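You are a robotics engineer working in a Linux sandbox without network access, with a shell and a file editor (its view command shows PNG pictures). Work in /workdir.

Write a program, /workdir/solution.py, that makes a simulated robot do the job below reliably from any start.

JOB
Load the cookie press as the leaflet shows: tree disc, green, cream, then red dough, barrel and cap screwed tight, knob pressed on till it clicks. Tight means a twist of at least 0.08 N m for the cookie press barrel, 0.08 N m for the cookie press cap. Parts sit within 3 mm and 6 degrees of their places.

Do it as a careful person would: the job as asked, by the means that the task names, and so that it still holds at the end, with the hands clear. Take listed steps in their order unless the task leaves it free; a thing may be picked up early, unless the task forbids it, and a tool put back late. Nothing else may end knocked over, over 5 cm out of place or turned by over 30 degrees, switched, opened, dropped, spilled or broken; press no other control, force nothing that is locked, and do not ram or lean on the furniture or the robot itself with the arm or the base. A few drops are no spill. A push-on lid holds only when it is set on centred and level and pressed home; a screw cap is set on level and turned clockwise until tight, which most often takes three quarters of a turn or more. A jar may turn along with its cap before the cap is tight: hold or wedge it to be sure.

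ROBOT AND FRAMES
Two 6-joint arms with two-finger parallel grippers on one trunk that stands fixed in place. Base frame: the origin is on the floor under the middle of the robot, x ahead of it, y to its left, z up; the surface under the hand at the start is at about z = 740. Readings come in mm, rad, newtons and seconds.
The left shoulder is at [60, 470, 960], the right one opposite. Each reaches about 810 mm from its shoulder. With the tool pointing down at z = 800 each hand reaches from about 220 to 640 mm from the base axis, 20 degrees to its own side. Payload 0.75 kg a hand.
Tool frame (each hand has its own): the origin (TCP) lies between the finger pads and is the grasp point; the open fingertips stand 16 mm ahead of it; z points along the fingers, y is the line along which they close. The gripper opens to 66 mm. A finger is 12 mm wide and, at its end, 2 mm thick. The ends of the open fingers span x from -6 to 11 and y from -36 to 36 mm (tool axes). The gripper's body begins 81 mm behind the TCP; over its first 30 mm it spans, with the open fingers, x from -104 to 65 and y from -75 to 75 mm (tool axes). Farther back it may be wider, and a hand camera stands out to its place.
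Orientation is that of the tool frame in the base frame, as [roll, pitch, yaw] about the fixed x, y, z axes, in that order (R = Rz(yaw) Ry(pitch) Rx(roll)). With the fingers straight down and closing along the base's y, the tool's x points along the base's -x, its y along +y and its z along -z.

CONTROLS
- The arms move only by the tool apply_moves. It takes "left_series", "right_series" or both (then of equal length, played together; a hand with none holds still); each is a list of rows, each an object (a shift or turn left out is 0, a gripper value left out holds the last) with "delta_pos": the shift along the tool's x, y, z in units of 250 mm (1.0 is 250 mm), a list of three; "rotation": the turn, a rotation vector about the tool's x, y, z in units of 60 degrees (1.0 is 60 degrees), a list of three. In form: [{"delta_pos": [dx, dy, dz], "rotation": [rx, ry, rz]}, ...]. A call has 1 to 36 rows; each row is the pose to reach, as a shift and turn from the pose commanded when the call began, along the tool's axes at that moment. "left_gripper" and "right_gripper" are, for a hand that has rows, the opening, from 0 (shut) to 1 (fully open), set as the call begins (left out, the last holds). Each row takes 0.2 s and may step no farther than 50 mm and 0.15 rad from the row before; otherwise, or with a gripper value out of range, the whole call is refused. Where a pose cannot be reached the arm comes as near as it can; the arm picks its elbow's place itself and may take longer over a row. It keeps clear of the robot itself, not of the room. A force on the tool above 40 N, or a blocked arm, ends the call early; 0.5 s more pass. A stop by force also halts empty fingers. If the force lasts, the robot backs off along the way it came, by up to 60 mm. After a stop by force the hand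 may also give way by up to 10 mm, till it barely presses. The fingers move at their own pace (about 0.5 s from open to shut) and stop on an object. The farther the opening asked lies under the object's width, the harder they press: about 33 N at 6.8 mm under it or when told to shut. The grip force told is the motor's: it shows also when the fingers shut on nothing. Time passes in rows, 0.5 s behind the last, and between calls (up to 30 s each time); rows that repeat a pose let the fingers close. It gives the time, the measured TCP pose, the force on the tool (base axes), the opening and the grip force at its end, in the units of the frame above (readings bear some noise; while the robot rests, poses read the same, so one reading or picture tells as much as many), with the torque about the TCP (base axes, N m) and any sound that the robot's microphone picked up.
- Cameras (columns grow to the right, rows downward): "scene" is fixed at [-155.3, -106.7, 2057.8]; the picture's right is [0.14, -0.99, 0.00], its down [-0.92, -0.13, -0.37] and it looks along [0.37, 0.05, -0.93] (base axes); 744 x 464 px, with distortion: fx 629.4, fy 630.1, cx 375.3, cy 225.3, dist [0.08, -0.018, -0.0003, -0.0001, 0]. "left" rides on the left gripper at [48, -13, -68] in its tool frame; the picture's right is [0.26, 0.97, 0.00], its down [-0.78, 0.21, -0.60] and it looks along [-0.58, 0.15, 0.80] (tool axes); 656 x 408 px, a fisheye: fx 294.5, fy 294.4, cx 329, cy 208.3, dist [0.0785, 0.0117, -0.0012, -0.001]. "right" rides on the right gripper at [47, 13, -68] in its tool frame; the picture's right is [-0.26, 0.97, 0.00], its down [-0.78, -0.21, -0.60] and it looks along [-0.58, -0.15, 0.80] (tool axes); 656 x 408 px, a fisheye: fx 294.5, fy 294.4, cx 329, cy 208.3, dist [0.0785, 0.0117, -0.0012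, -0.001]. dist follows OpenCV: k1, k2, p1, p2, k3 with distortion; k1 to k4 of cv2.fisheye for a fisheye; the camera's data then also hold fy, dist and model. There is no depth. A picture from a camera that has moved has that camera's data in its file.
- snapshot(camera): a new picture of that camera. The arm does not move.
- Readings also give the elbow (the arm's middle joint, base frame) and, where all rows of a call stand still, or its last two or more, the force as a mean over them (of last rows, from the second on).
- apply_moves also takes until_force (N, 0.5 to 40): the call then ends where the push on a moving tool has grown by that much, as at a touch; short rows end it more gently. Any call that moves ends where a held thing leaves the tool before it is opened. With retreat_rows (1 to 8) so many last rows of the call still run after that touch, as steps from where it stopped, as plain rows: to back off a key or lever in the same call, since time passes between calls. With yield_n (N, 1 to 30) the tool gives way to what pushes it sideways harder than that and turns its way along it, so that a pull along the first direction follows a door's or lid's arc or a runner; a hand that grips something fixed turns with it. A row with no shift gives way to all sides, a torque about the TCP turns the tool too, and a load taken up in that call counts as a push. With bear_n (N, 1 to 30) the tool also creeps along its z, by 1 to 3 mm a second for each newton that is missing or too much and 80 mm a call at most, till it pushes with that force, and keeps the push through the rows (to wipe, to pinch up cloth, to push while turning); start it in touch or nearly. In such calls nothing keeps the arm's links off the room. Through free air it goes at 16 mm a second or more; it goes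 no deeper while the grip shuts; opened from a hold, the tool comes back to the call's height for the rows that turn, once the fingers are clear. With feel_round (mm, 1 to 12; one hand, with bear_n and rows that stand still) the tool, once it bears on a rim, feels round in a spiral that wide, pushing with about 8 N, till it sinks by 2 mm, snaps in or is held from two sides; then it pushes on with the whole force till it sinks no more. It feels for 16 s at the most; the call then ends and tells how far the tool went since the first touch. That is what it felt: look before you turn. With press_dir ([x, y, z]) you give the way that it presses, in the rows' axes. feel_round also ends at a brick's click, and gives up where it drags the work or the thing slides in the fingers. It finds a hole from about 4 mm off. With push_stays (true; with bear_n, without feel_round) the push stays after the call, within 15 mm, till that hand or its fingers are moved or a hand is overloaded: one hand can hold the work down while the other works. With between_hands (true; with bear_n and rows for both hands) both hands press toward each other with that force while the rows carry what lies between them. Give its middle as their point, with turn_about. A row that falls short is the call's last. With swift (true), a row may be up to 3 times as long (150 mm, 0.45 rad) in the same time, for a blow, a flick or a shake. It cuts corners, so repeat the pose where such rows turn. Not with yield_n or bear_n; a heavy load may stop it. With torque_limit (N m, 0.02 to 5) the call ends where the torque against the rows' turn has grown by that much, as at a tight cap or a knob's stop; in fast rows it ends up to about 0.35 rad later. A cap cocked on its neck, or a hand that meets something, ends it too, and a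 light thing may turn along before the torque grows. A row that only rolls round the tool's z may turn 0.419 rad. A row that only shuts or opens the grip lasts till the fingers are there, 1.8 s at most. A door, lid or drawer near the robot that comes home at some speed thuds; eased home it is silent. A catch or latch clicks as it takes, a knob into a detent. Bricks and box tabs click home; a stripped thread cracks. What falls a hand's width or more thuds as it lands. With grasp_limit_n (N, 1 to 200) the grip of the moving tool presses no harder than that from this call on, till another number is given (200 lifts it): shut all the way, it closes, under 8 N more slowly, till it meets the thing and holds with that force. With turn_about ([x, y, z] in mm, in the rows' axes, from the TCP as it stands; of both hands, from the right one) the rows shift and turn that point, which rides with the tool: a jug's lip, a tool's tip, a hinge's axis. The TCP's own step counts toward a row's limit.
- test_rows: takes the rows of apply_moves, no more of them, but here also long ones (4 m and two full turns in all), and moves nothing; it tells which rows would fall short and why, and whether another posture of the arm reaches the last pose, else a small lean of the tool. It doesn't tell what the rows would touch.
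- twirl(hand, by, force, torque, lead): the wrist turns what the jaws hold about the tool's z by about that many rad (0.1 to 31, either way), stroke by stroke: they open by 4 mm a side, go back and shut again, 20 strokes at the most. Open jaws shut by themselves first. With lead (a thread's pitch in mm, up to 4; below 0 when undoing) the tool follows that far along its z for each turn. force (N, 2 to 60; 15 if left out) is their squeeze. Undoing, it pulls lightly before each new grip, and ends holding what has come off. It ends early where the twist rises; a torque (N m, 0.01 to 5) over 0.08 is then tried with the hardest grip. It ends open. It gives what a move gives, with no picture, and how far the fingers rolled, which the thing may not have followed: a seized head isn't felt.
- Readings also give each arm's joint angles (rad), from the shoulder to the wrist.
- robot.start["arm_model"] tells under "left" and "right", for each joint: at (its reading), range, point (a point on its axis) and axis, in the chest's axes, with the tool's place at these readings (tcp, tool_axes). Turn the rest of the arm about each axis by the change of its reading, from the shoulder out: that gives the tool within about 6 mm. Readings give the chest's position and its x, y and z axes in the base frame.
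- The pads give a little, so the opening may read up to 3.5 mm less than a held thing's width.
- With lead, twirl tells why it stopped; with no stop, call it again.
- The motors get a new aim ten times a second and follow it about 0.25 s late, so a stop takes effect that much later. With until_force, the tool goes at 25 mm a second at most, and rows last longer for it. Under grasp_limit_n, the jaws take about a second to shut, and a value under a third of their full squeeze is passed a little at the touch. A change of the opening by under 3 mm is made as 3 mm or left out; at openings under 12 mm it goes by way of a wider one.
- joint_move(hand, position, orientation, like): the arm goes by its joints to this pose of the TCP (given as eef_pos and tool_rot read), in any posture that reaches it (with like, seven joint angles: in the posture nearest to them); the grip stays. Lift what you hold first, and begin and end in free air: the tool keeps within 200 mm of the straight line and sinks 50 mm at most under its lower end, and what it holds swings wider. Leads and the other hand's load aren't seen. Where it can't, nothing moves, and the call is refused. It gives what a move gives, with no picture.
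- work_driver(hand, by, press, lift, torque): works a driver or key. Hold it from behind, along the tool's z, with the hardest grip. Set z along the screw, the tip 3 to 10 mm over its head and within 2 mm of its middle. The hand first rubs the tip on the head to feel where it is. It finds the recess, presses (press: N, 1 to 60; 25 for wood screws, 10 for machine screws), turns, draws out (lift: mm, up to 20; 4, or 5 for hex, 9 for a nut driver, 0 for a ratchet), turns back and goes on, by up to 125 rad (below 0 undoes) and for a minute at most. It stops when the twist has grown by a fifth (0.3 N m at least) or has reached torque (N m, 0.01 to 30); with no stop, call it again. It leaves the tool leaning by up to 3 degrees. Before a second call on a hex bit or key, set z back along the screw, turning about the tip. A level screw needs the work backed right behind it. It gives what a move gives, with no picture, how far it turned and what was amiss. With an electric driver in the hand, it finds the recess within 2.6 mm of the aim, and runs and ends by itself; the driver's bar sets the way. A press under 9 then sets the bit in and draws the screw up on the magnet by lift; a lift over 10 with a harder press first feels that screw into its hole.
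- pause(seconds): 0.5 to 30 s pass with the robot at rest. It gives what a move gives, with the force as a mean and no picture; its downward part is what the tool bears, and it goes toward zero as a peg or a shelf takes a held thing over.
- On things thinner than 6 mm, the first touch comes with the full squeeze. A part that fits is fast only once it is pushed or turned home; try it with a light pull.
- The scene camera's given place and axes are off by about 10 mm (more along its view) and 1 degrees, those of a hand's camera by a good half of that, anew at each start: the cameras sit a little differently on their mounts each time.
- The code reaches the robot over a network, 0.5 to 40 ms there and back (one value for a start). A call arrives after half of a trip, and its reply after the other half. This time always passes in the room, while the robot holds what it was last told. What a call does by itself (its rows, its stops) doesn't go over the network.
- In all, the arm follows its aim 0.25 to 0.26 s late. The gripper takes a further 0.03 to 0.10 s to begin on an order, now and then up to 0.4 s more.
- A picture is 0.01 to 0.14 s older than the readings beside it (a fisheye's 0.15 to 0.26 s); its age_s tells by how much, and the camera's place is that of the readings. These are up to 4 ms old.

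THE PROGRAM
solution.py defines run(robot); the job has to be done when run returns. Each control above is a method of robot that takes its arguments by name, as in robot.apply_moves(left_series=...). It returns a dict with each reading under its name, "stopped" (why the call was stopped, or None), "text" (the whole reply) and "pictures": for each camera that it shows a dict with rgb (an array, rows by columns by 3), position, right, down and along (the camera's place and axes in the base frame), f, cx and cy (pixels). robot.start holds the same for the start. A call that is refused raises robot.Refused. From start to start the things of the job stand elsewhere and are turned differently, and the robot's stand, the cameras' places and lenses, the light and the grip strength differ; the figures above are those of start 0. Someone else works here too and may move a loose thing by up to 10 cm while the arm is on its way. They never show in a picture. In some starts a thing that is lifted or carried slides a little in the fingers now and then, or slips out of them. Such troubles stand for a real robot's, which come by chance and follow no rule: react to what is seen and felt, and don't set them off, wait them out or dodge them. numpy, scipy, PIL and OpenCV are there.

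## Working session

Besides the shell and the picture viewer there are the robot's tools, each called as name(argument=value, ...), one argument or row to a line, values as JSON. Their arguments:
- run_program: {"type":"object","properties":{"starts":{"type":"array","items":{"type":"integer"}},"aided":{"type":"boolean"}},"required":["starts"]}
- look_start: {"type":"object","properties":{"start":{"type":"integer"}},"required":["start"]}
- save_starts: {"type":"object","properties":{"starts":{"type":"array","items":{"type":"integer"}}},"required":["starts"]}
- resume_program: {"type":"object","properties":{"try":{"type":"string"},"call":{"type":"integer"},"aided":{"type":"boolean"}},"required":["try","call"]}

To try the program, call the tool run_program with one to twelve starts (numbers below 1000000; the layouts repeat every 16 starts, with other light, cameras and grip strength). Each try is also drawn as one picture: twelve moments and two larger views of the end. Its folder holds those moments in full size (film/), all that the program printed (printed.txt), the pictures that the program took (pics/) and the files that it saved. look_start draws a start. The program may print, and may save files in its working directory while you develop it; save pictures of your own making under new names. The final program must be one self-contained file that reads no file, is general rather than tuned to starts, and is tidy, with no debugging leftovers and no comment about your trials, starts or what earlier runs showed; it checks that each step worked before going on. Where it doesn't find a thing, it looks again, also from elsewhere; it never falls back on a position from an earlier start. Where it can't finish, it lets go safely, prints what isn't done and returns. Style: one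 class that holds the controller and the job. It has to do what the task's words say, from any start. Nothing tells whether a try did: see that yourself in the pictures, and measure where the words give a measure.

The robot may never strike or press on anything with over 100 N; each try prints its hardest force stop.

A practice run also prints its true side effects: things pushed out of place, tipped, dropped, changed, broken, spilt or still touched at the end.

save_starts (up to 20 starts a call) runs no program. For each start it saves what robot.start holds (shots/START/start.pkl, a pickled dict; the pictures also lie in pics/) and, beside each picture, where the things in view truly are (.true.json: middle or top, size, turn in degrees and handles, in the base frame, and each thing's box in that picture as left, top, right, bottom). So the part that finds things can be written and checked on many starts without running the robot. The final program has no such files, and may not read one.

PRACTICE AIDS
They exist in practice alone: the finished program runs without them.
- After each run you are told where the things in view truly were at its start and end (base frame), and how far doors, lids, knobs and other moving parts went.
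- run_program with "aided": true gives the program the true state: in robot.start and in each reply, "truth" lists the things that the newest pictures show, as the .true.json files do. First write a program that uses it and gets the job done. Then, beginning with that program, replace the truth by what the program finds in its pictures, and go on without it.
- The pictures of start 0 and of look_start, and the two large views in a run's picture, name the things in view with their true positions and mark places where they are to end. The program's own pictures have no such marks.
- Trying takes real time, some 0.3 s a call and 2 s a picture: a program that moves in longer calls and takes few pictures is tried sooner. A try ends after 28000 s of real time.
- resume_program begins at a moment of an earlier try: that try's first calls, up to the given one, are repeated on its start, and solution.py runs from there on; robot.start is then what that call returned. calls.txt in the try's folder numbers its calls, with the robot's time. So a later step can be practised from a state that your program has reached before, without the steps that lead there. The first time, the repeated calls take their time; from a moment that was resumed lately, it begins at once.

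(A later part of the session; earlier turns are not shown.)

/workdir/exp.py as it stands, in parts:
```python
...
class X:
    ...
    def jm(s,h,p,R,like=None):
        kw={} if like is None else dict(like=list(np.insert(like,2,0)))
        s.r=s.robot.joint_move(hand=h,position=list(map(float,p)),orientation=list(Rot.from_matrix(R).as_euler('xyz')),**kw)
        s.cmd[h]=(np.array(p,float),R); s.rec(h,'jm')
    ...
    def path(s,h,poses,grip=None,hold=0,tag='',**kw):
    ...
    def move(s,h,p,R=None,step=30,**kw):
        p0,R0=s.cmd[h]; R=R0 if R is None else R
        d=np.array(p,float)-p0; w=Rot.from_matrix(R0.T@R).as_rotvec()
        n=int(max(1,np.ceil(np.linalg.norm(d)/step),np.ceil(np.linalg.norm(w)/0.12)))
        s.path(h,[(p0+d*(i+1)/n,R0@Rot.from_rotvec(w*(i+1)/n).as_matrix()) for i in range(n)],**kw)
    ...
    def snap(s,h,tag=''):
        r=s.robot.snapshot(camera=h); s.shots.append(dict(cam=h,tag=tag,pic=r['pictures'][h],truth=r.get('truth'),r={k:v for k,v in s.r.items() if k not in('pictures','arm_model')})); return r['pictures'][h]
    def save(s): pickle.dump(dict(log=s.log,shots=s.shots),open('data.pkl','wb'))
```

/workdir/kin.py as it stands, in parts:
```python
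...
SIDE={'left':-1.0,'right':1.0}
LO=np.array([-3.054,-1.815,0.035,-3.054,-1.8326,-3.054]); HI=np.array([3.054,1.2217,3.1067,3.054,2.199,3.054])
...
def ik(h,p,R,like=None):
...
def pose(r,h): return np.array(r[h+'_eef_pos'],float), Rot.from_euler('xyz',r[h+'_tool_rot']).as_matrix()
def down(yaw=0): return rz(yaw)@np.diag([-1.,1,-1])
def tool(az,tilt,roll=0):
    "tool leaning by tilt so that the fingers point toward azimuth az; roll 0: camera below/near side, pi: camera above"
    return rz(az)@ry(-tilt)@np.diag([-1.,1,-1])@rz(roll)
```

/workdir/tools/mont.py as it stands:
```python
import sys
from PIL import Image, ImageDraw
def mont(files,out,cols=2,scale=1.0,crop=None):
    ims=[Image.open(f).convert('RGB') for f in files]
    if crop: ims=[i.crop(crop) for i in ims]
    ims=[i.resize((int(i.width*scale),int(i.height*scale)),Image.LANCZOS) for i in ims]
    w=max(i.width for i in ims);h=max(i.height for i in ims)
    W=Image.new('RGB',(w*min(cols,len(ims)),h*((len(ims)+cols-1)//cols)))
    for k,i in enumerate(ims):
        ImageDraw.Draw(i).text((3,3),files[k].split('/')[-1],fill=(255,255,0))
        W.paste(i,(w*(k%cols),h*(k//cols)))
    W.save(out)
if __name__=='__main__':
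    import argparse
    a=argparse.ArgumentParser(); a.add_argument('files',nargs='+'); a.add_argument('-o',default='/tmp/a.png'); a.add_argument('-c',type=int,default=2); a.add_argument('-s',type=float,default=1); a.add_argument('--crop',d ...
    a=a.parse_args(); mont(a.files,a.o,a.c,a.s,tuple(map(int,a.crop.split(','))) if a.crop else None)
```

run_program(
  starts=[16],
  aided=true,
)

```text
start 16: the program ran to its end; ended at 98 s after 84 calls; force stops 0; side effects: none; picture: runs/004_start16/film.png
truly, at the start (base frame, mm): cookie press foot middle [456.0, 66.0, 764.0], turned 44.0 degrees; tree disc middle [284.0, 237.0, 761.0], turned -50.0 degrees; chilled green dough middle [286.0, -287.0, 764.0], turned 69.0 degrees; chilled cream dough middle [223.0, -379.0, 764.0], turned 76.0 degrees; chilled red dough middle [367.0, -135.0, 764.0], turned -33.0 degrees; cookie press plunger middle [502.0, -222.0, 800.0], turned -163.0 degrees; cookie press barrel middle [499.0, 208.0, 772.0], turned 123.0 degrees; cookie press cap middle [447.0, -356.0, 763.0], turned 107.0 degrees; cookie press knob middle [405.0, 321.0, 764.0], turned -21.0 degrees; flower disc middle [285.0, 152.0, 761.0], turned -50.0 degrees; blue work board middle [356.0, -7.0, 750.0], turned -90.0 degrees; star disc middle [283.0, 322.0, 761.0], turned -50.0 degrees; cookie press leaflet middle [685.0, 18.0, 873.0], turned -89.0 degrees
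truly, at the end (base frame, mm): cookie press foot middle [456.0, 66.0, 764.0], turned 44.0 degrees; tree disc middle [284.0, 237.0, 761.0], turned -50.0 degrees; chilled green dough middle [286.0, -287.0, 764.0], turned 69.0 degrees; chilled cream dough middle [223.0, -379.0, 764.0], turned 76.0 degrees; chilled red dough middle [367.0, -135.0, 764.0], turned -33.0 degrees; cookie press plunger middle [502.0, -222.0, 800.0], turned -163.0 degrees; cookie press barrel middle [499.0, 208.0, 772.0], turned 123.0 degrees; cookie press cap middle [447.0, -356.0, 763.0], turned 107.0 degrees; cookie press knob middle [405.0, 321.0, 764.0], turned -21.0 degrees; cookie press leaflet middle [685.0, 18.0, 873.0], turned -89.0 degrees; blue work board middle [356.0, -7.0, 750.0], turned -90.0 degrees; flower disc middle [285.0, 152.0, 761.0], turned -50.0 degrees; star disc middle [283.0, 322.0, 761.0], turned -50.0 degrees
time_s: 2.4
left_eef_pos: [376.2, 103.9, 943.3]
left_tool_rot: [3.135, -0.021, 2.646]
left_wrist_force: [-7.4, 8.6, -1.0]
left_wrist_torque: [0.26, 0.15, 0.01]
left_width: 66.0
left_grip_force: 0.1
left_joint angles: [0.859, 0.487, 0.0, 1.265, 0.0, 1.412, 0.363]
left_elbow: [185.8, 324.2, 1197.1]
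right_eef_pos: [329.4, -299.3, 993.0]
right_tool_rot: [-3.13, -0.021, 3.14]
right_wrist_force: [7.8, 5.7, 1.4]
right_wrist_torque: [-0.01, 0.21, -0.03]
right_width: 66.0
right_grip_force: 0.0
right_joint angles: [0.564, -0.089, 0.0, 1.901, 0.002, 1.356, 0.565]
right_elbow: [88.0, -453.0, 1263.9]
chest position: [0.0, -0.1, 959.8]
chest axes: [[1.0, 0.0, 0.0], [0.0, 1.0, 0.0], [0.0, 0.0, 1.0]]
```

```bash
cd /workdir; cat > /tmp/an.py <<'E'
import sys; sys.path.insert(0,'/workdir')
import pickle; from kin import *
np.set_printoptions(precision=1,suppress=True,linewidth=200,floatmode='fixed',formatter={'float':lambda v:'%6.1f'%v})
D=pickle.load(open('runs/004_start16/data.pkl','rb'))
prev=None
for h,tag,cmd,r in D['log'][1:50]:
    q=q6(r,h); qc=ik(h,*cmd,like=q); p,R,J=fk(h,q,True)
    if prev is None: prev=qc; base=qc
    tau=J.T@np.r_[np.array(r[h+'_wrist_force'])/1000,r[h+'_wrist_torque']]
    print('%-5s'%tag,'dc',(qc-prev)*1000,'e',(q-qc)*1000,'tau*10',tau*10); prev=qc
print(p-pose(r,h)[0])
E
python3 /tmp/an.py; cd runs/004_start16/pics; python3 ../../../tools/mont.py $(ls *.png | grep -v ^000) -s 1.0 -c 3
```

```text
jm    dc [   0.0    0.0    0.0    0.0    0.0    0.0] e [   1.3    0.2   22.0    0.0    0.2    5.3] tau*10 [  -0.2    9.7   34.7   -0.6   25.6    0.1]
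stair dc [  10.0    7.0  -10.0   10.0   10.0   10.0] e [  -1.7    5.2   17.0   -5.0   -2.8   -0.7] tau*10 [   1.1   13.9   36.4   -1.2   21.1   -0.4]
stair dc [  10.0    7.0  -10.0   10.0   10.0   10.0] e [  -3.7    7.2   13.0    1.0   -0.8   -3.7] tau*10 [  -0.7    8.2   33.3   -1.4   21.6   -0.0]
stair dc [  10.0    7.0  -10.0   10.0   10.0   10.0] e [  -2.7    7.2   16.0   -4.0   -1.8   -5.7] tau*10 [   1.3   12.3   36.4   -1.3   21.9   -0.3]
stair dc [  10.0    7.0  -10.0   10.0   10.0   10.0] e [  -3.7    7.2   15.0   -0.0   -2.8   -8.7] tau*10 [  -0.2    8.1   35.4   -1.6   23.7   -0.4]
stair dc [  10.0    7.0  -10.0   10.0   10.0   10.0] e [  -1.7    7.2   15.0   -3.0   -0.8   -6.7] tau*10 [  -1.6    8.5   34.6   -2.1   22.9   -0.0]
stair dc [  10.0    7.0  -10.0   10.0   10.0   10.0] e [  -1.7    5.2   14.0   -1.0   -3.8   -9.7] tau*10 [   3.5    5.1   33.0   -0.4   23.1   -0.1]
stair dc [  20.0   14.0  -20.0   20.0   20.0   20.0] e [  -0.7    3.2   17.0   -3.0   -4.8   -6.7] tau*10 [  -4.1   12.8   37.0   -4.0   22.9   -0.3]
stair dc [ -20.0  -14.0   20.0  -20.0  -20.0  -20.0] e [   4.3   19.2    4.0    1.0    1.2    1.3] tau*10 [   2.4   -8.0  -26.0    2.6  -16.0    0.5]
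stair dc [ -10.0   -7.0   10.0  -10.0  -10.0  -10.0] e [   1.3   26.2    4.0    4.0    1.2   -0.7] tau*10 [   2.2   -6.0  -32.6    2.9  -22.7    0.2]
stair dc [ -10.0   -7.0   10.0  -10.0  -10.0  -10.0] e [   3.3   31.2   -4.0   -0.0    9.2    0.3] tau*10 [  -4.3   -6.7  -34.0   -0.1  -23.9    0.3]
stair dc [ -10.0   -7.0   10.0  -10.0  -10.0  -10.0] e [   0.3   35.2   -0.0    3.0    8.2    1.3] tau*10 [  -1.2   -3.0  -39.2    1.0  -29.7    0.3]
stair dc [ -10.0   -7.0   10.0  -10.0  -10.0  -10.0] e [   0.3   37.2   -1.0    4.0    8.2    2.3] tau*10 [   0.2   -1.6  -38.3    1.6  -29.2    0.4]
stair dc [ -10.0   -7.0   10.0  -10.0  -10.0  -10.0] e [   3.3   35.2   -1.0   -0.0    6.2    0.3] tau*10 [  -0.7   -0.3  -38.0    0.9  -29.7    0.5]
stair dc [ -10.0   -7.0   10.0  -10.0  -10.0  -10.0] e [   1.3   37.2   -0.0    5.0    7.2    2.3] tau*10 [  -0.4   -3.3  -40.6    1.2  -30.0    0.5]
stair dc [ -10.0   -7.0   10.0  -10.0  -10.0  -10.0] e [   4.3   37.2   -2.0    1.0   10.2   -0.7] tau*10 [   1.7    1.4  -40.5    1.0  -32.0   -0.3]
stair dc [ -10.0   -7.0   10.0  -10.0  -10.0  -10.0] e [   0.3   31.2    2.0    6.0    3.2   -0.7] tau*10 [   1.3   -1.7  -40.0    1.6  -30.0    0.4]
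stair dc [ -20.0  -14.0   20.0  -20.0  -20.0  -20.0] e [   1.3   35.2   -0.0    5.0    7.2    3.3] tau*10 [   0.6   -3.1  -39.7    0.7  -28.8    0.5]
stair dc [ -20.0  -14.0   20.0  -20.0  -20.0  -20.0] e [   3.3   31.2    3.0    2.0    4.2    4.3] tau*10 [   0.3   -6.7  -39.9   -0.0  -26.8    0.4]
stair dc [  20.0   14.0  -20.0   20.0   20.0   20.0] e [   1.3   17.2   16.0   -4.0   -4.8   -5.7] tau*10 [  -0.8   17.1   23.0   -1.0    8.2   -0.4]
stair dc [  20.0   14.0  -20.0   20.0   20.0   20.0] e [   0.3    3.2   20.0   -4.0   -7.8   -0.7] tau*10 [  -2.9    5.8   28.6   -2.2   18.5   -0.3]
stair dc [  20.0   14.0  -20.0   20.0   20.0   20.0] e [  -0.7    7.2   12.0   -5.0    0.2   -6.7] tau*10 [   2.1    9.1   36.2   -0.2   23.3   -0.4]
pause dc [   0.0    0.0    0.0    0.0    0.0    0.0] e [  -0.7    7.2   10.0   -5.0    2.2   -4.7] tau*10 [   3.7    5.9   22.3    1.1   14.6    0.0]
pause dc [   0.0    0.0    0.0    0.0    0.0    0.0] e [  -0.7    9.2    8.0   -5.0    2.2   -4.7] tau*10 [  -1.5    1.1   12.9   -1.0    9.6    0.2]
rand  dc [  13.7  -23.0  -45.9  -48.3   31.3   41.3] e [  -2.4   32.2   12.9    4.3   -0.1   -3.0] tau*10 [  -2.3   26.9   16.1    0.2   -2.3   -0.2]
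rand  dc [  -3.0   46.0   50.3   91.9    0.3  -91.0] e [   0.6    5.3    0.6   -1.5    1.6    3.0] tau*10 [   1.3  -17.2  -12.9   -0.3   -1.9   -0.4]
rand  dc [  25.1  -69.6   18.6  -75.9    4.7   53.9] e [  -3.5   35.9   -4.0    4.4    1.9   -7.9] tau*10 [   1.9    1.0  -36.7    1.5  -32.6    0.0]
rand  dc [ -55.8   38.9  -70.1   -5.1  -19.3   10.6] e [  -1.7   10.0   10.2    2.6    6.1   -2.5] tau*10 [   0.6    9.4   34.9    0.6   25.7   -0.3]
rand  dc [  31.6   -3.9   96.9   85.7    1.5    0.3] e [  -0.3   11.9    2.3   -4.1   -1.4   -2.8] tau*10 [  -6.6   -8.6   -8.8   -3.3   -1.6    0.1]
rand  dc [   7.3    0.5  -86.2  -25.9  -16.0  -34.0] e [  -0.6   11.3    8.5    0.9    6.7    1.2] tau*10 [   2.5   14.1   32.8    1.2   21.1    0.0]
rand  dc [ -20.3   50.1   79.9  -36.4    4.6    1.2] e [  -1.3    6.3   -3.4    4.2    2.0   -2.9] tau*10 [   2.6  -19.8  -14.8    2.2   -3.6    0.3]
rand  dc [  10.8  -55.2  -54.2   53.2  -34.4   30.1] e [  -5.2   32.4   11.8    1.0    1.5   -5.1] tau*10 [  -0.5   20.4   11.3   -0.8   -0.9   -0.0]
rand  dc [ -51.0   49.5   39.5  -65.1   64.9  -56.5] e [   2.9   11.0   -6.7    2.1    0.5    0.4] tau*10 [   0.8  -13.3   -8.9    1.3   -2.4    0.5]
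rand  dc [  25.2  -68.2  -33.7   55.7  -64.6   -0.7] e [  -1.3   31.2   17.0   -3.6    3.1    1.1] tau*10 [   0.9   23.4    7.0   -0.4   -4.7    0.1]
rand  dc [   6.8    4.8  -36.0  -21.6    6.8   62.0] e [  -2.2   26.4   13.9    6.0   -0.7   -6.9] tau*10 [   1.9   19.1   15.8    1.5    3.5   -0.3]
rand  dc [ -20.5   74.4   27.4  -47.5   33.0   25.5] e [   3.3    8.0   -2.5    1.5   -0.7    0.5] tau*10 [   0.8  -12.7   -8.5    1.7   -1.6    0.2]
rand  dc [  24.1    1.2   13.5   32.0   -0.9    6.8] e [   0.2    6.8    1.0   -1.5    0.2   -4.2] tau*10 [  -0.9  -15.9  -13.2   -2.2   -3.1   -0.5]
rand  dc [  50.9  -49.5   25.8    7.2   -9.1  -20.9] e [  -1.6   34.2    2.2    2.3    0.3    4.7] tau*10 [  -1.0    1.3  -37.3    0.2  -29.0    0.2]
rand  dc [ -53.4   27.4   -4.7   43.5  -41.4   -5.7] e [  -1.2    7.8    4.9    0.8    7.7   -1.6] tau*10 [  -2.2   -4.4   10.9   -1.4   12.9    0.5]
rand  dc [  51.3   23.3  -69.6   -6.8   86.6   22.8] e [  -1.5    7.4   11.5    1.6   -0.9   -2.5] tau*10 [  -3.0   10.0   35.3   -1.4   22.9   -0.1]
rand  dc [ -77.9    0.5   87.5   -4.1  -50.1  -72.5] e [   1.4    9.0    3.0    4.8    0.2   -1.0] tau*10 [  -2.1  -12.4  -13.9    0.4   -3.7    0.6]
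rand  dc [  65.3   -4.9  -62.4  -28.3   -3.7   69.9] e [  -0.9   13.9   12.4    6.1    0.9   -9.8] tau*10 [   1.4    9.4   27.6    1.4   17.5    0.4]
rand  dc [ -76.1  -19.2   34.8  -51.1   27.6  -91.5] e [   1.2   31.0    5.5    3.2   -7.7    2.7] tau*10 [  -2.9    5.4  -26.7   -0.7  -26.6    0.4]
rand  dc [  71.7  -21.9   31.5    3.8   12.2    5.1] e [   3.5   35.9   -2.9   -1.6    1.1   -0.4] tau*10 [   4.9   -1.0  -36.2    1.9  -30.8   -0.3]
rand  dc [ -41.4   -8.2    3.7   49.6  -58.2   17.5] e [   0.8   33.2    0.4   -3.2    3.3   -1.9] tau*10 [   1.6   -3.9  -39.4    0.0  -28.5   -0.2]
rand  dc [  54.4  -20.4  -84.2  -27.4   32.7   31.2] e [  -4.5   32.6    9.5    4.2    0.6   -5.1] tau*10 [  -3.7   24.3   13.9   -0.8   -2.5   -0.4]
rand  dc [  -7.8   33.5   16.4   12.5   23.2    7.2] e [   3.3    4.2    1.1   -3.3   -1.6   -2.4] tau*10 [  -0.1  -14.7  -11.7    0.1   -3.9    0.1]
rand  dc [  14.9  -19.1   26.4   18.1    3.0  -48.1] e [  -1.6   23.3   -2.3   -4.4    3.4    3.7] tau*10 [  -3.6   -0.9  -11.6   -2.1  -11.0    0.2]
rand  dc [ -55.3   54.1  -51.0   22.9  -43.3   68.4] e [   1.6    3.2   18.7   -4.3    1.7   -6.7] tau*10 [  -0.7    7.0   33.2   -1.6   26.1   -0.1]
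[  -0.0    0.1   -0.4]
```

View /tmp/a.png

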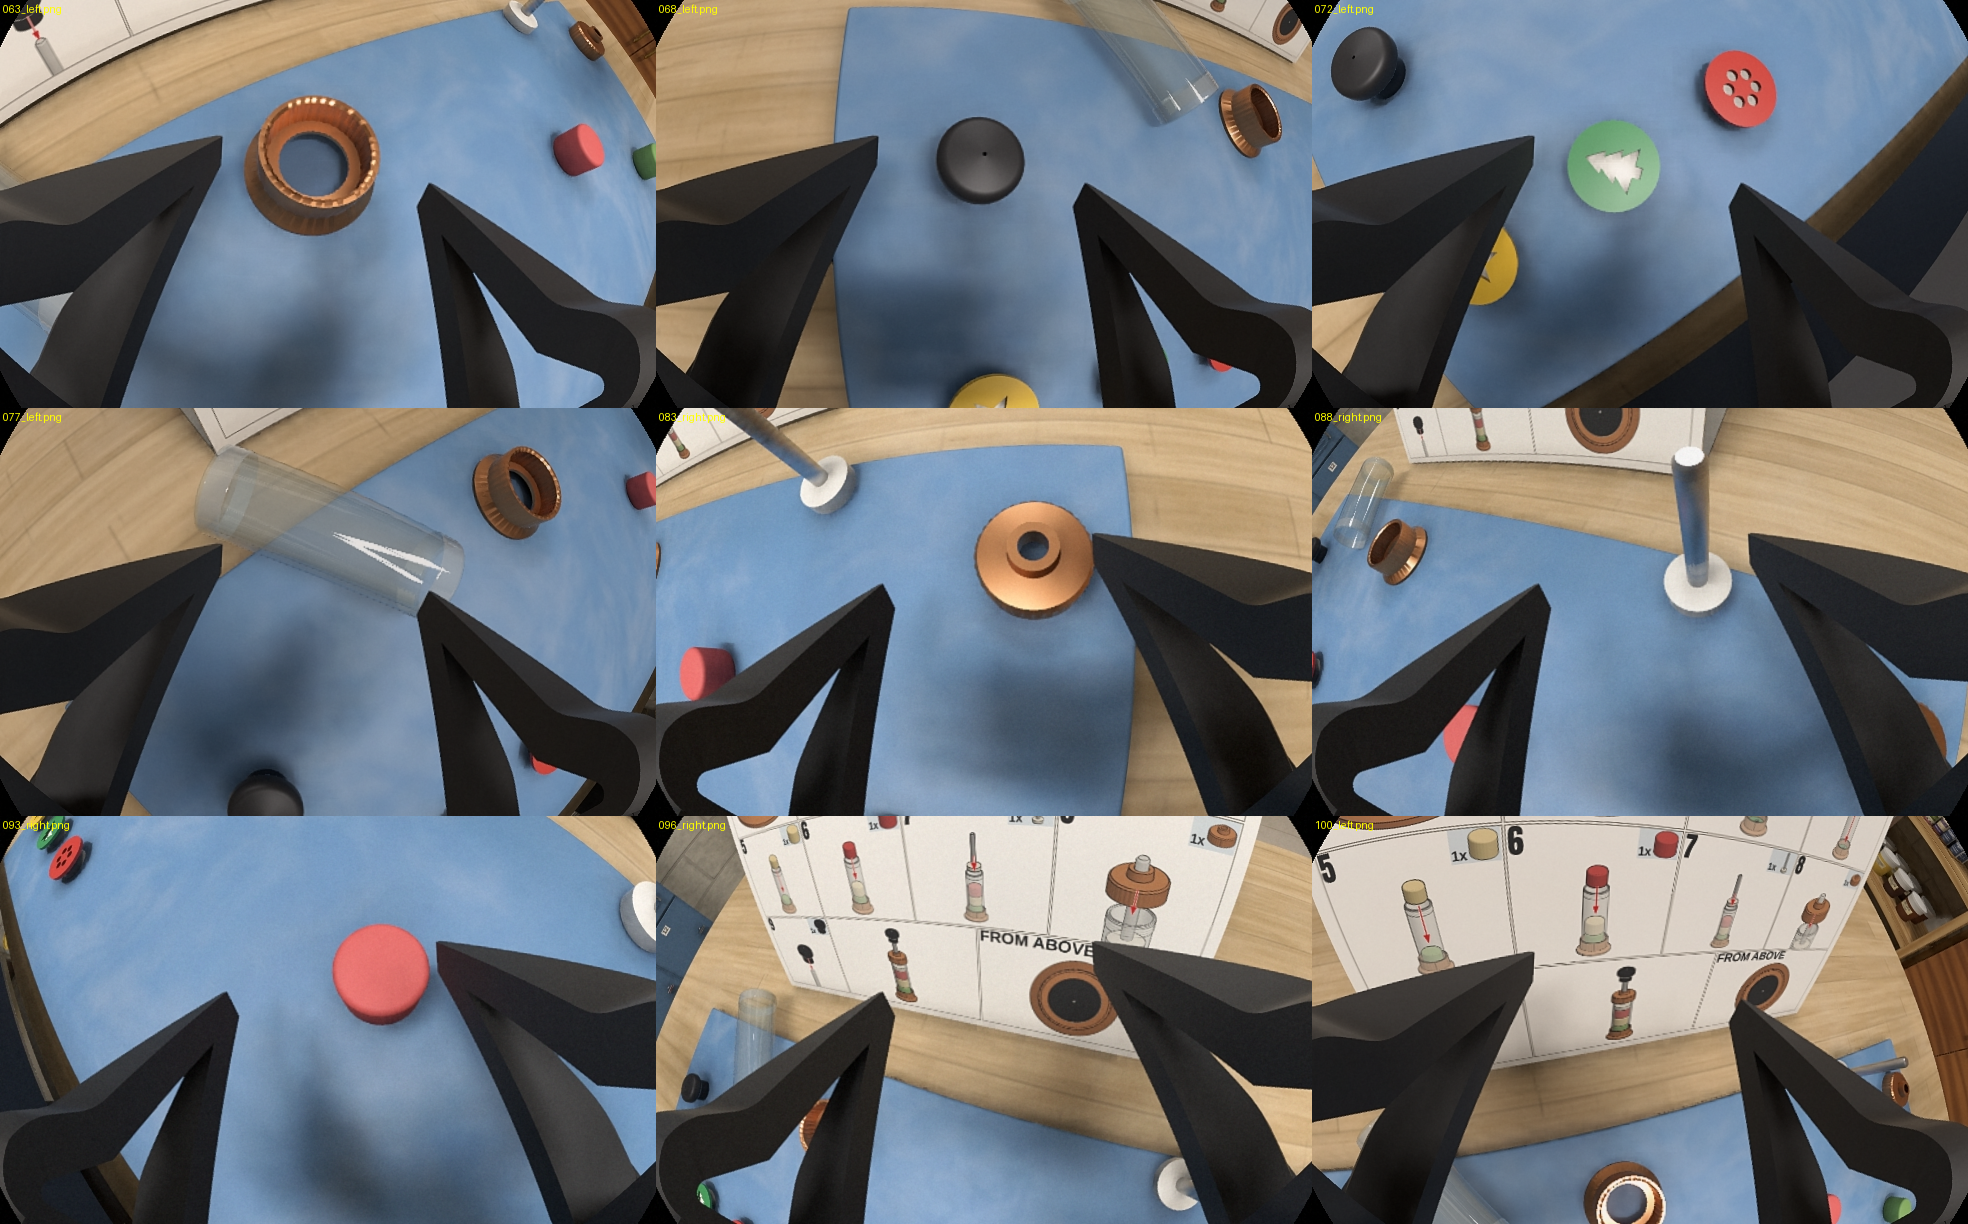

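```bash
cd /workdir; cat > /tmp/z.py <<'E'
from PIL import Image
P='runs/004_start16/pics/';Q='runs/002_start0/pics/'
L=[(P+'063_left.png',(232,85,392,245)),(P+'068_left.png',(540,65,650,175)),(P+'077_left.png',(460,30,570,140)),(Q+'007_left.png',(285,50,445,210)),
(P+'072_left.png',(5,15,105,115)),(Q+'018_left.png',(355,280,435,360)),(Q+'020_right.png',(255,50,395,190)),(P+'088_right.png',(300,35,475,210)),
(P+'096_right.png',(420,20,540,140)),(P+'100_left.png',(270,140,360,230)),(P+'077_left.png',(180,20,330,170)),(Q+'013_left.png',(300,120,440,260))]
W=Image.new('RGB',(1600,1200))
for k,(f,c) in enumerate(L): W.paste(Image.open(f).crop(c).resize((400,400),Image.BICUBIC),(400*(k%4),400*(k//4)))
W.save('/tmp/a.png')
E
python3 /tmp/z.py
```

```text
(no output)
```

View /tmp/a.png

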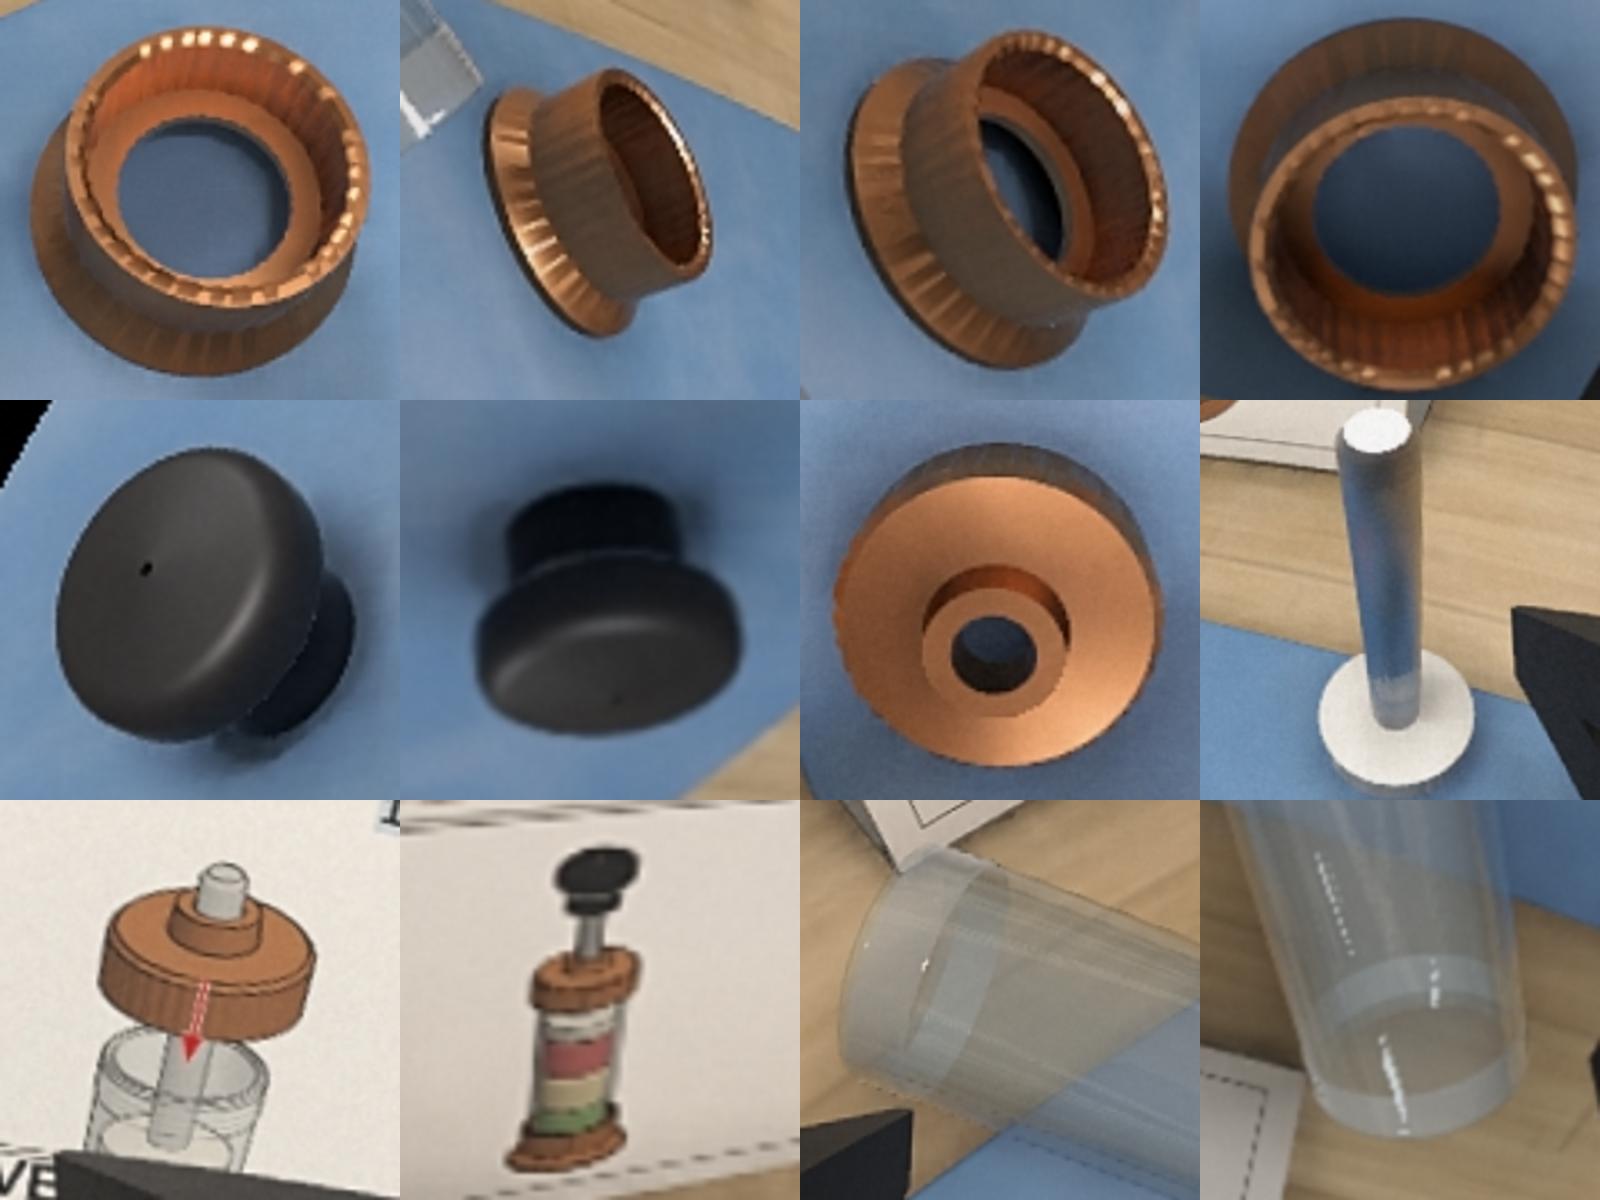

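```bash
cd /workdir; cat > solution.py <<'E'
import sys; sys.path.insert(0,'/workdir')
from exp import *
def run(robot):
    x=X(robot)
    rng=np.random.default_rng(1)
    try:
        for h in SIDE:
            o='left' if h=='right' else 'right'; s=SIDE[h]
            x.jm(o,[330,s*380,1000],down(0))
            p=np.array([300,30 if h=='left' else -10,900.]); R=tool(s*1.0,0.3,np.pi)
            x.jm(h,p,R); x.move(h,p-[0,0,115],hold=2)
            for g in (1,0.75,0.5,0.25,0.0):
                x.move(h,x.cmd[h][0],grip=g,hold=3); x.snap(h,'finger')
            x.move(h,p,grip=1)
            x.jm(h,[330,-s*200,980],down(0))
            n=0
            while n<28:
                c=np.array([rng.uniform(280,450),-s*rng.uniform(30,330),760])
                az=s*rng.uniform(0,1.2); roll=rng.uniform(-np.pi,np.pi); R=tool(az,rng.uniform(0,0.6),roll)
                along=R@[-0.58,-s*0.15,0.8]
                if along[2]>-0.6: continue
                aim=R@[-0.35,-s*0.1,0.93]
                cam=c-aim*rng.uniform(190,330); p=cam-R@[48,s*13,-68]
                q=ik(h,p,R)
                if q is None or (q<LO+0.1).any() or (q>HI-0.1).any() or p[2]<885 or p[0]<250 or p[0]>500 or abs(q[4])<0.3: continue
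                try: x.jm(h,p,R,like=q)
                except robot.Refused as e: print(e); continue
                x.r=robot.pause(seconds=0.5); x.snap(h,'orbit'); n+=1
            x.jm(h,[330,-s*200,980],down(0))
        # look at the other hand
        x.jm('right',[380,-150,880],down(np.pi/2*0))
        for p,R in (([380,60,960],tool(-np.pi/2,2.0,np.pi)),):
            x.jm('left',p,R); x.r=robot.pause(seconds=0.5); x.snap('left','hand')
            for yaw in (0.8,1.57,2.3):
                x.move('right',x.cmd['right'][0],down(yaw),hold=2); x.snap('left','hand')
    finally: x.save()
E
```

```text
(no output)
```

run_program(
  starts=[16],
  aided=true,
)

```text
start 16: the program crashed; ended at 231 s after 202 calls; force stops 0; side effects: none; picture: runs/005_start16/film.png
truly, at the start (base frame, mm): cookie press foot middle [456.0, 66.0, 764.0], turned 44.0 degrees; tree disc middle [284.0, 237.0, 761.0], turned -50.0 degrees; chilled green dough middle [286.0, -287.0, 764.0], turned 69.0 degrees; chilled cream dough middle [223.0, -379.0, 764.0], turned 76.0 degrees; chilled red dough middle [367.0, -135.0, 764.0], turned -33.0 degrees; cookie press plunger middle [502.0, -222.0, 800.0], turned -163.0 degrees; cookie press barrel middle [499.0, 208.0, 772.0], turned 123.0 degrees; cookie press cap middle [447.0, -356.0, 763.0], turned 107.0 degrees; cookie press knob middle [405.0, 321.0, 764.0], turned -21.0 degrees; flower disc middle [285.0, 152.0, 761.0], turned -50.0 degrees; blue work board middle [356.0, -7.0, 750.0], turned -90.0 degrees; star disc middle [283.0, 322.0, 761.0], turned -50.0 degrees; cookie press leaflet middle [685.0, 18.0, 873.0], turned -89.0 degrees
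truly, at the end (base frame, mm): cookie press foot middle [456.0, 66.0, 764.0], turned 44.0 degrees; tree disc middle [284.0, 237.0, 761.0], turned -50.0 degrees; chilled green dough middle [286.0, -287.0, 764.0], turned 69.0 degrees; chilled cream dough middle [223.0, -379.0, 764.0], turned 76.0 degrees; chilled red dough middle [367.0, -135.0, 764.0], turned -33.0 degrees; cookie press plunger middle [502.0, -222.0, 800.0], turned -163.0 degrees; cookie press barrel middle [499.0, 208.0, 772.0], turned 123.0 degrees; cookie press cap middle [447.0, -356.0, 763.0], turned 107.0 degrees; cookie press knob middle [405.0, 321.0, 764.0], turned -21.0 degrees; blue work board middle [356.0, -7.0, 750.0], turned -90.0 degrees; star disc middle [283.0, 322.0, 761.0], turned -50.0 degrees; flower disc middle [285.0, 152.0, 761.0], turned -50.0 degrees; cookie press leaflet middle [685.0, 18.0, 873.0], turned -89.0 degrees
Traceback (most recent call last):
  File "solution.py", line 33, in run
    x.jm('left',p,R); x.r=robot.pause(seconds=0.5); x.snap('left','hand')
    ~~~~^^^^^^^^^^^^
  File "/workdir/exp.py", line 8, in jm
    s.r=s.robot.joint_move(hand=h,position=list(map(float,p)),orientation=list(Rot.from_matrix(R).as_euler('xyz')),**kw)
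        ~~~~~~~~~~~~~~~~~~^^^^^^^^^^^^^^^^^^^^^^^^^^^^^^^^^^^^^^^^^^^^^^^^^^^^^^^^^^^^^^^^^^^^^^^^^^^^^^^^^^^^^^^^^^^^^^
Refused: it found no way there; nothing moved
```

```bash
cd /workdir; python3 - <<'E'
import pickle,numpy as np
from PIL import Image
D=pickle.load(open('runs/005_start16/data.pkl','rb'))
S=D['shots']; print(len(S)); 
F=[s for s in S if s['tag']=='finger']
print([s['r'][s['cam']+'_width'] for s in F])
W=Image.new('RGB',(656*3,408*2))
for k,i in enumerate([0,2,4,5,7,9]): W.paste(Image.fromarray(F[i]['pic']['rgb']),(656*(k%3),408*(k//3)))
W.save('/tmp/a.png')
E
```

```text
66
[66.0, 50.0, 33.0, 15.9, 0.0, 66.0, 50.0, 33.0, 15.9, 0.0]
```

View /tmp/a.png

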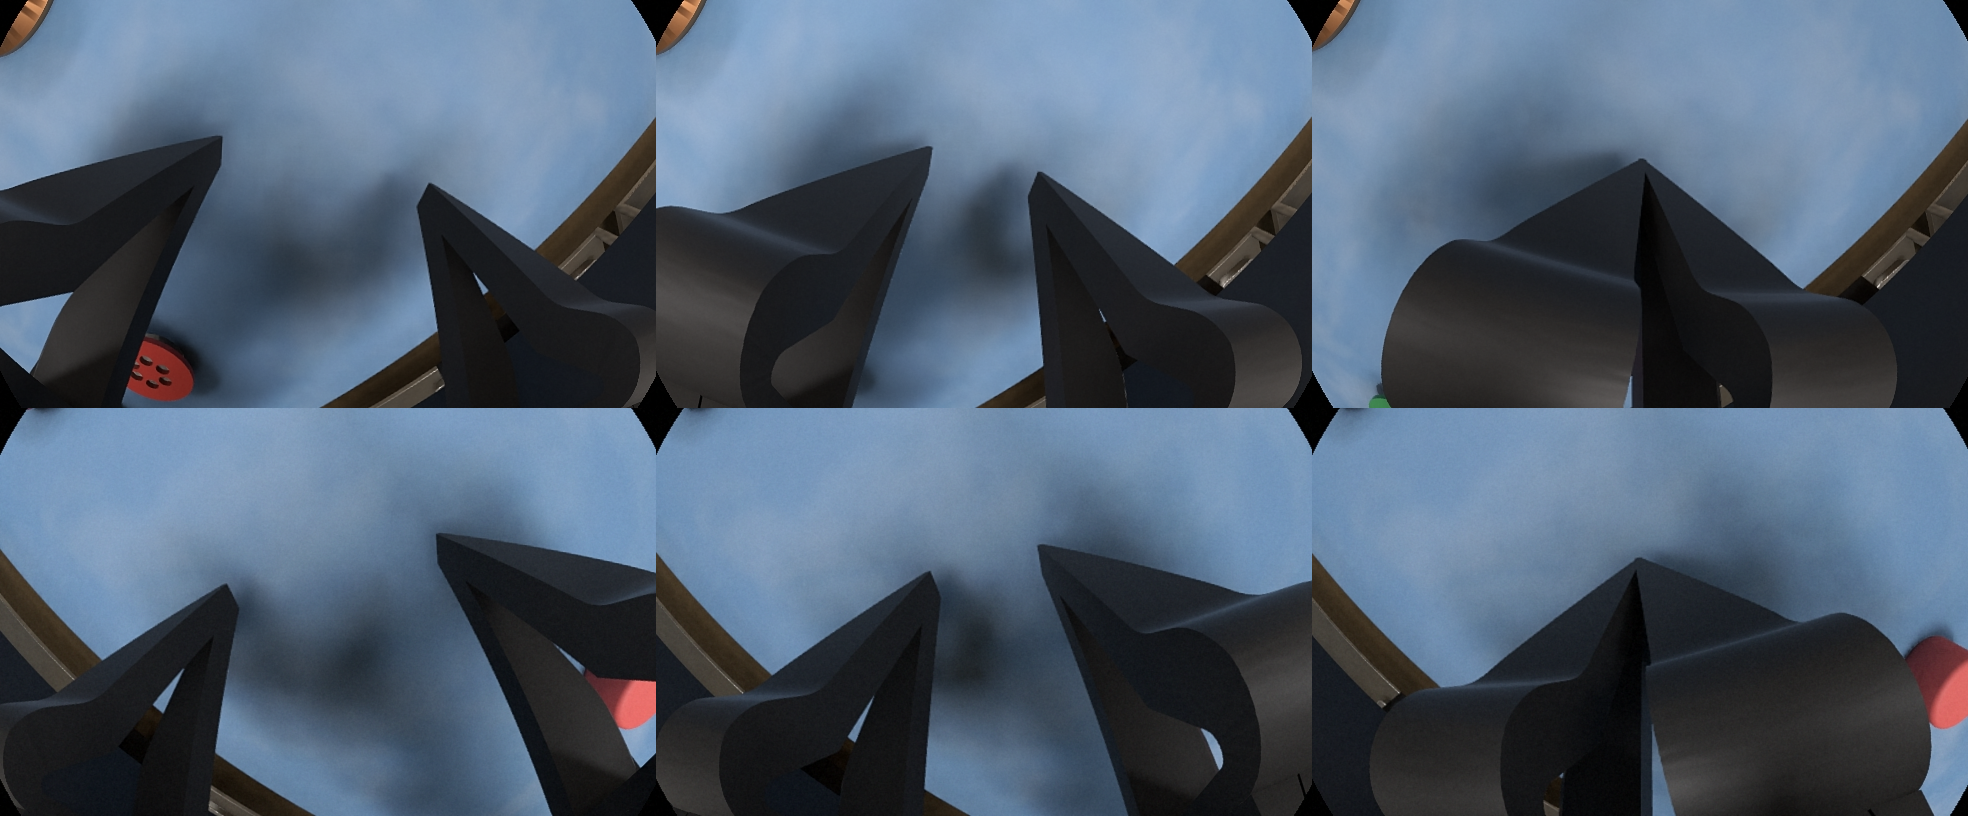

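```bash
cd /workdir; cat > vis.py <<'E'
import numpy as np, cv2
from scipy.spatial.transform import Rotation as Rot
from scipy.ndimage import map_coordinates
def rotv(w): return cv2.Rodrigues(np.asarray(w,float))[0]
class Cam:
    def __init__(s,pic):
        s.rgb=np.asarray(pic['rgb'],np.float32)
        R=np.array([pic['right'],pic['down'],pic['along']],float).T
        u,_,v=np.linalg.svd(R); s.R=u@v; s.t=np.array(pic['position'],float)
        s.f=np.array([pic['f'],pic.get('fy',pic['f'])]); s.c=np.array([pic['cx'],pic['cy']]); s.k=np.array(pic['dist'],float); s.fish=pic['model']=='fisheye'
        s.sm=cv2.GaussianBlur(s.rgb,(0,0),0.7)
    def pix(s,C):
        if s.fish:
            r=np.hypot(C[...,0],C[...,1])+1e-9; th=np.arctan2(r,C[...,2]); t2=th*th; k=s.k
            g=th*(1+t2*(k[0]+t2*(k[1]+t2*(k[2]+t2*k[3]))))/r
            return C[...,:2]*g[...,None]*s.f+s.c
        x=C[...,0]/C[...,2]; y=C[...,1]/C[...,2]; r2=x*x+y*y; k=s.k; g=1+r2*(k[0]+r2*(k[1]+r2*k[4]))
        return np.stack([x*g+2*k[2]*x*y+k[3]*(r2+2*x*x),y*g+k[2]*(r2+2*y*y)+2*k[3]*x*y],-1)*s.f+s.c
    def project(s,P): return s.pix((np.asarray(P,float)-s.t)@s.R)
    def ray(s,uv):
        m=(np.asarray(uv,float)-s.c)/s.f; d=np.linalg.norm(m,axis=-1)+1e-9; th=d.copy(); k=s.k
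        for _ in range(8):
            t2=th*th; th=d/(1+t2*(k[0]+t2*(k[1]+t2*(k[2]+t2*k[3]))))
        return np.concatenate([m*(np.sin(th)/d)[...,None],np.cos(th)[...,None]],-1)@s.R.T
    def sample(s,uv,img=None):
        return cv2.remap(s.sm if img is None else img,uv[...,0].astype(np.float32),uv[...,1].astype(np.float32),cv2.INTER_LINEAR,borderMode=cv2.BORDER_REPLICATE)
    def inside(s,uv,m=3):
        h,w=s.rgb.shape[:2]
        return (uv[:,0]>m)&(uv[:,0]<w-1-m)&(uv[:,1]>m)&(uv[:,1]<h-1-m)&(np.linalg.norm(uv-s.c,axis=1)<335-m)
def edges(cam,uv,n,L,sig=None):
    "best edge offset along normals n; returns offset,strength"
    ts=np.arange(-L-1,L+1.01,0.5); S=cam.sample(uv[:,None]+ts[None,:,None]*n[:,None])
    G=np.linalg.norm(S[:,4:]-S[:,:-4],axis=2)/2; t=ts[2:-2]
    pk=(G[:,1:-1]>=G[:,:-2])&(G[:,1:-1]>=G[:,2:])
    sc=np.where(pk,np.sqrt(G[:,1:-1])*np.exp(-0.5*(t[1:-1]/(sig or L*0.6))**2),0)
    i=sc.argmax(1)+1; r=np.arange(len(uv)); a,b,c=G[r,i-1],G[r,i],G[r,i+1]
    return t[i]+0.25*(a-c)/np.minimum(a-2*b+c,-1e-6), np.where(sc.max(1)>0,b,0)
class Shape:
    def __init__(s,prof,crease=()):
        s.p=np.array(prof,float); s.crease=set(crease); s.h=s.p[:,1].max(); s.r=s.p[:,0].max()
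        g=np.zeros((int(s.h*8)+17,int(s.r*8)+17),np.uint8)
        cv2.fillPoly(g,[np.round(np.c_[np.where(s.p[:,0]==0,-2,s.p[:,0])*8,s.p[:,1]*8+8]).astype(np.int32)],1)
        s.grid=cv2.erode(g,np.ones((3,3),np.uint8))>0
    def hidden(s,P,eye):
        d=eye-P; d/=np.linalg.norm(d,axis=1)[:,None]
        Q=P[:,None]+d[:,None]*np.arange(0.7,np.hypot(2*s.r,s.h),0.8)[None,:,None]
        i=np.clip((Q[...,2]*8+8.5).astype(int),0,s.grid.shape[0]-1); j=np.minimum((np.hypot(Q[...,0],Q[...,1])*8+.5).astype(int),s.grid.shape[1]-1)
        return s.grid[i,j].any(1)
    def outline(s,eye,step=2.0,clear=False):
        "rows: vertex a, vertex b, blend, angle, kind(0 crease,1 rim silhouette,2 side)"
        p=s.p; d=np.roll(p,-1,0)-p; ln=np.linalg.norm(d,axis=1); N=np.c_[d[:,1],-d[:,0]]/ln[:,None]
        er=np.hypot(eye[0],eye[1]); ea=np.arctan2(eye[1],eye[0]); out=[]
        for i,(r,z) in enumerate(p):
            j=(i+1)%len(p)
            if r>0:
                a=np.arange(0,2*np.pi,step/r); f=lambda n:n[0]*(er*np.cos(a-ea)-r)+n[1]*(eye[2]-z)>0
                f0,f1=f(N[i-1]),f(N[i]); sil=f0!=f1; k=sil|((f0|f1|clear)&(i in s.crease))
                out.append(np.c_[np.full((k.sum(),3),[i,i,0]),a[k],sil[k]])
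            if abs(N[i,0])>0.05 and r+p[j,0]>0 and ln[i]>step:
                c=(r-N[i,1]*(eye[2]-z)/N[i,0])/max(er,1e-6)
                if abs(c)<1:
                    b=(np.arange(int(ln[i]/step))+.5)/int(ln[i]/step)
                    for sg in (-1,1): out.append(np.c_[np.full((len(b),2),[i,j]),b,np.full((len(b),2),[ea+sg*np.arccos(c),2])])
        o=np.vstack(out); P,T=s.points(o)
        return o if clear else o[~s.hidden(P,eye)]
    def points(s,o,p=None):
        p=s.p if p is None else p
        A,B=p[o[:,0].astype(int)],p[o[:,1].astype(int)]; m=A+(B-A)*o[:,2:3]; c,n=np.cos(o[:,3]),np.sin(o[:,3]); d=B-A
        T=np.where(o[:,4:5]==2,np.c_[d[:,0]*c,d[:,0]*n,d[:,1]],np.c_[-n,c,0*c])
        return np.c_[m[:,0]*c,m[:,0]*n,m[:,1]],T/np.linalg.norm(T,axis=1)[:,None]
def normals(cam,P,T):
    uv=cam.project(P); t=cam.project(P+T*0.1)-uv; t/=np.linalg.norm(t,axis=1)[:,None]+1e-12
    return uv,np.c_[-t[:,1],t[:,0]]
def draw(cam,uvs,scale=2,crop=None):
    im=cv2.resize(cam.rgb.astype(np.uint8),None,fx=scale,fy=scale,interpolation=cv2.INTER_CUBIC)
    for k,uv in enumerate(uvs):
        for u in uv:
            if np.isfinite(u).all() and abs(u).max()<3000: cv2.circle(im,tuple(int(round(v)) for v in ((u+.5)*scale-.5)),1 if scale>2.5 else 0,[(0,255,0),(255,0,255),(255,255,0),(0,255,255),(255,0,0)][k%5],-1)
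    if crop is not None: im=im[max(0,int(crop[1]*scale)):int(crop[3]*scale),max(0,int(crop[0]*scale)):int(crop[2]*scale)]
    return im
def sheet(ims,out,cols=3,size=None):
    if size: ims=[cv2.resize(i,size,interpolation=cv2.INTER_AREA) for i in ims]
    h=max(i.shape[0] for i in ims); w=max(i.shape[1] for i in ims)
    W=np.zeros((h*((len(ims)+cols-1)//cols),w*min(cols,len(ims)),3),np.uint8)
    for k,i in enumerate(ims): W[h*(k//cols):h*(k//cols)+i.shape[0],w*(k%cols):w*(k%cols)+i.shape[1]]=i
    cv2.imwrite(out,W[...,::-1])
E
cat > /tmp/f.py <<'E'
import sys; sys.path.insert(0,'/workdir')
import pickle; from kin import *; from vis import *
np.set_printoptions(precision=2,suppress=True,linewidth=200)
D=pickle.load(open('runs/005_start16/data.pkl','rb'))
F=[s for s in D['shots'] if s['tag']=='finger']
def tcam(s):
    c=Cam(s['pic']); p,R=pose(s['r'],s['cam']); c.R=R.T@c.R; c.t=R.T@(c.t-p); return c
c0,c2,c4=tcam(F[0]),tcam(F[2]),tcam(F[4]); print(c0.t)
def tri(obs):
    A=np.zeros((3,3));b=np.zeros(3)
    for c,uv,sh in obs:
        d=c.ray(np.array(uv,float)); M=np.eye(3)-np.outer(d,d); A+=M; b+=M@(c.t-[0,sh,0])
    return np.linalg.solve(A,b)
print('tip top',tri([(c0,(220,136),-33),(c2,(275,146),-16.5),(c2,(383,172),16.5),(c0,(430,183),33)]))
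print('tip bot',tri([(c0,(222,165),-33),(c2,(272,175),-16.5),(c2,(372,198),16.5),(c0,(417,207),33)]))
print('knee L',tri([(c0,(0,190),-33),(c2,(65,214),-16.5),(c4,(180,240),0)]),tri([(c2,(65,214),-16.5),(c4,(180,240),0)]))
print('knee in L',tri([(c0,(75,224),-33),(c2,(177,254),-16.5),(c4,(323,282),0)]))
print('knee R',tri([(c0,(620,305),33),(c2,(563,296),16.5),(c4,(490,289),0)]))
print('knee in R',tri([(c0,(560,303),33),(c2,(495,300),16.5),(c4,(395,289),0)]))
for c,uv,y in ((c0,(122,407),-33),(c0,(170,270),-33),(c0,(445,407),33),(c0,(432,300),33),(c2,(196,407),-16.5),(c2,(390,407),16.5)):
    d=c.ray(np.array(uv,float)); print(c.t+d*(y-c.t[1])/d[1])
E
python3 /tmp/f.py; python3 -c "
from PIL import Image
im=Image.open('/workdir/shots/11/pics/000_scene.png').crop((290,0,570,190)); 
import PIL.ImageEnhance as E
a=E.Brightness(im.resize((840,570),Image.BICUBIC)).enhance(3)
b=E.Brightness(Image.open('/workdir/shots/12/pics/000_scene.png').crop((120,0,450,240)).resize((790,570),Image.BICUBIC)).enhance(2)
W=Image.new('RGB',(1630,570));W.paste(a,(0,0));W.paste(b,(840,0));W.save('/tmp/a.png')"
```

```text
[ 48.35 -11.5  -67.97]
tip top [10.18 -1.13  9.84]
tip bot [-0.71 -0.48 11.56]
knee L [ 19.62 -24.58 -41.54] [ 22.26 -23.04 -44.  ]
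knee in L [ 20.96  -5.58 -44.77]
knee R [ 26.48  14.64 -47.11]
knee in R [ 21.46   4.47 -44.22]
[ -9.2 -33.  -57.6]
[ -3.97 -33.   -29.53]
[-14.27  33.   -49.02]
[ -8.58  33.   -21.27]
[ 16.71 -16.5  -60.24]
[ -9.61  16.5  -49.97]
```

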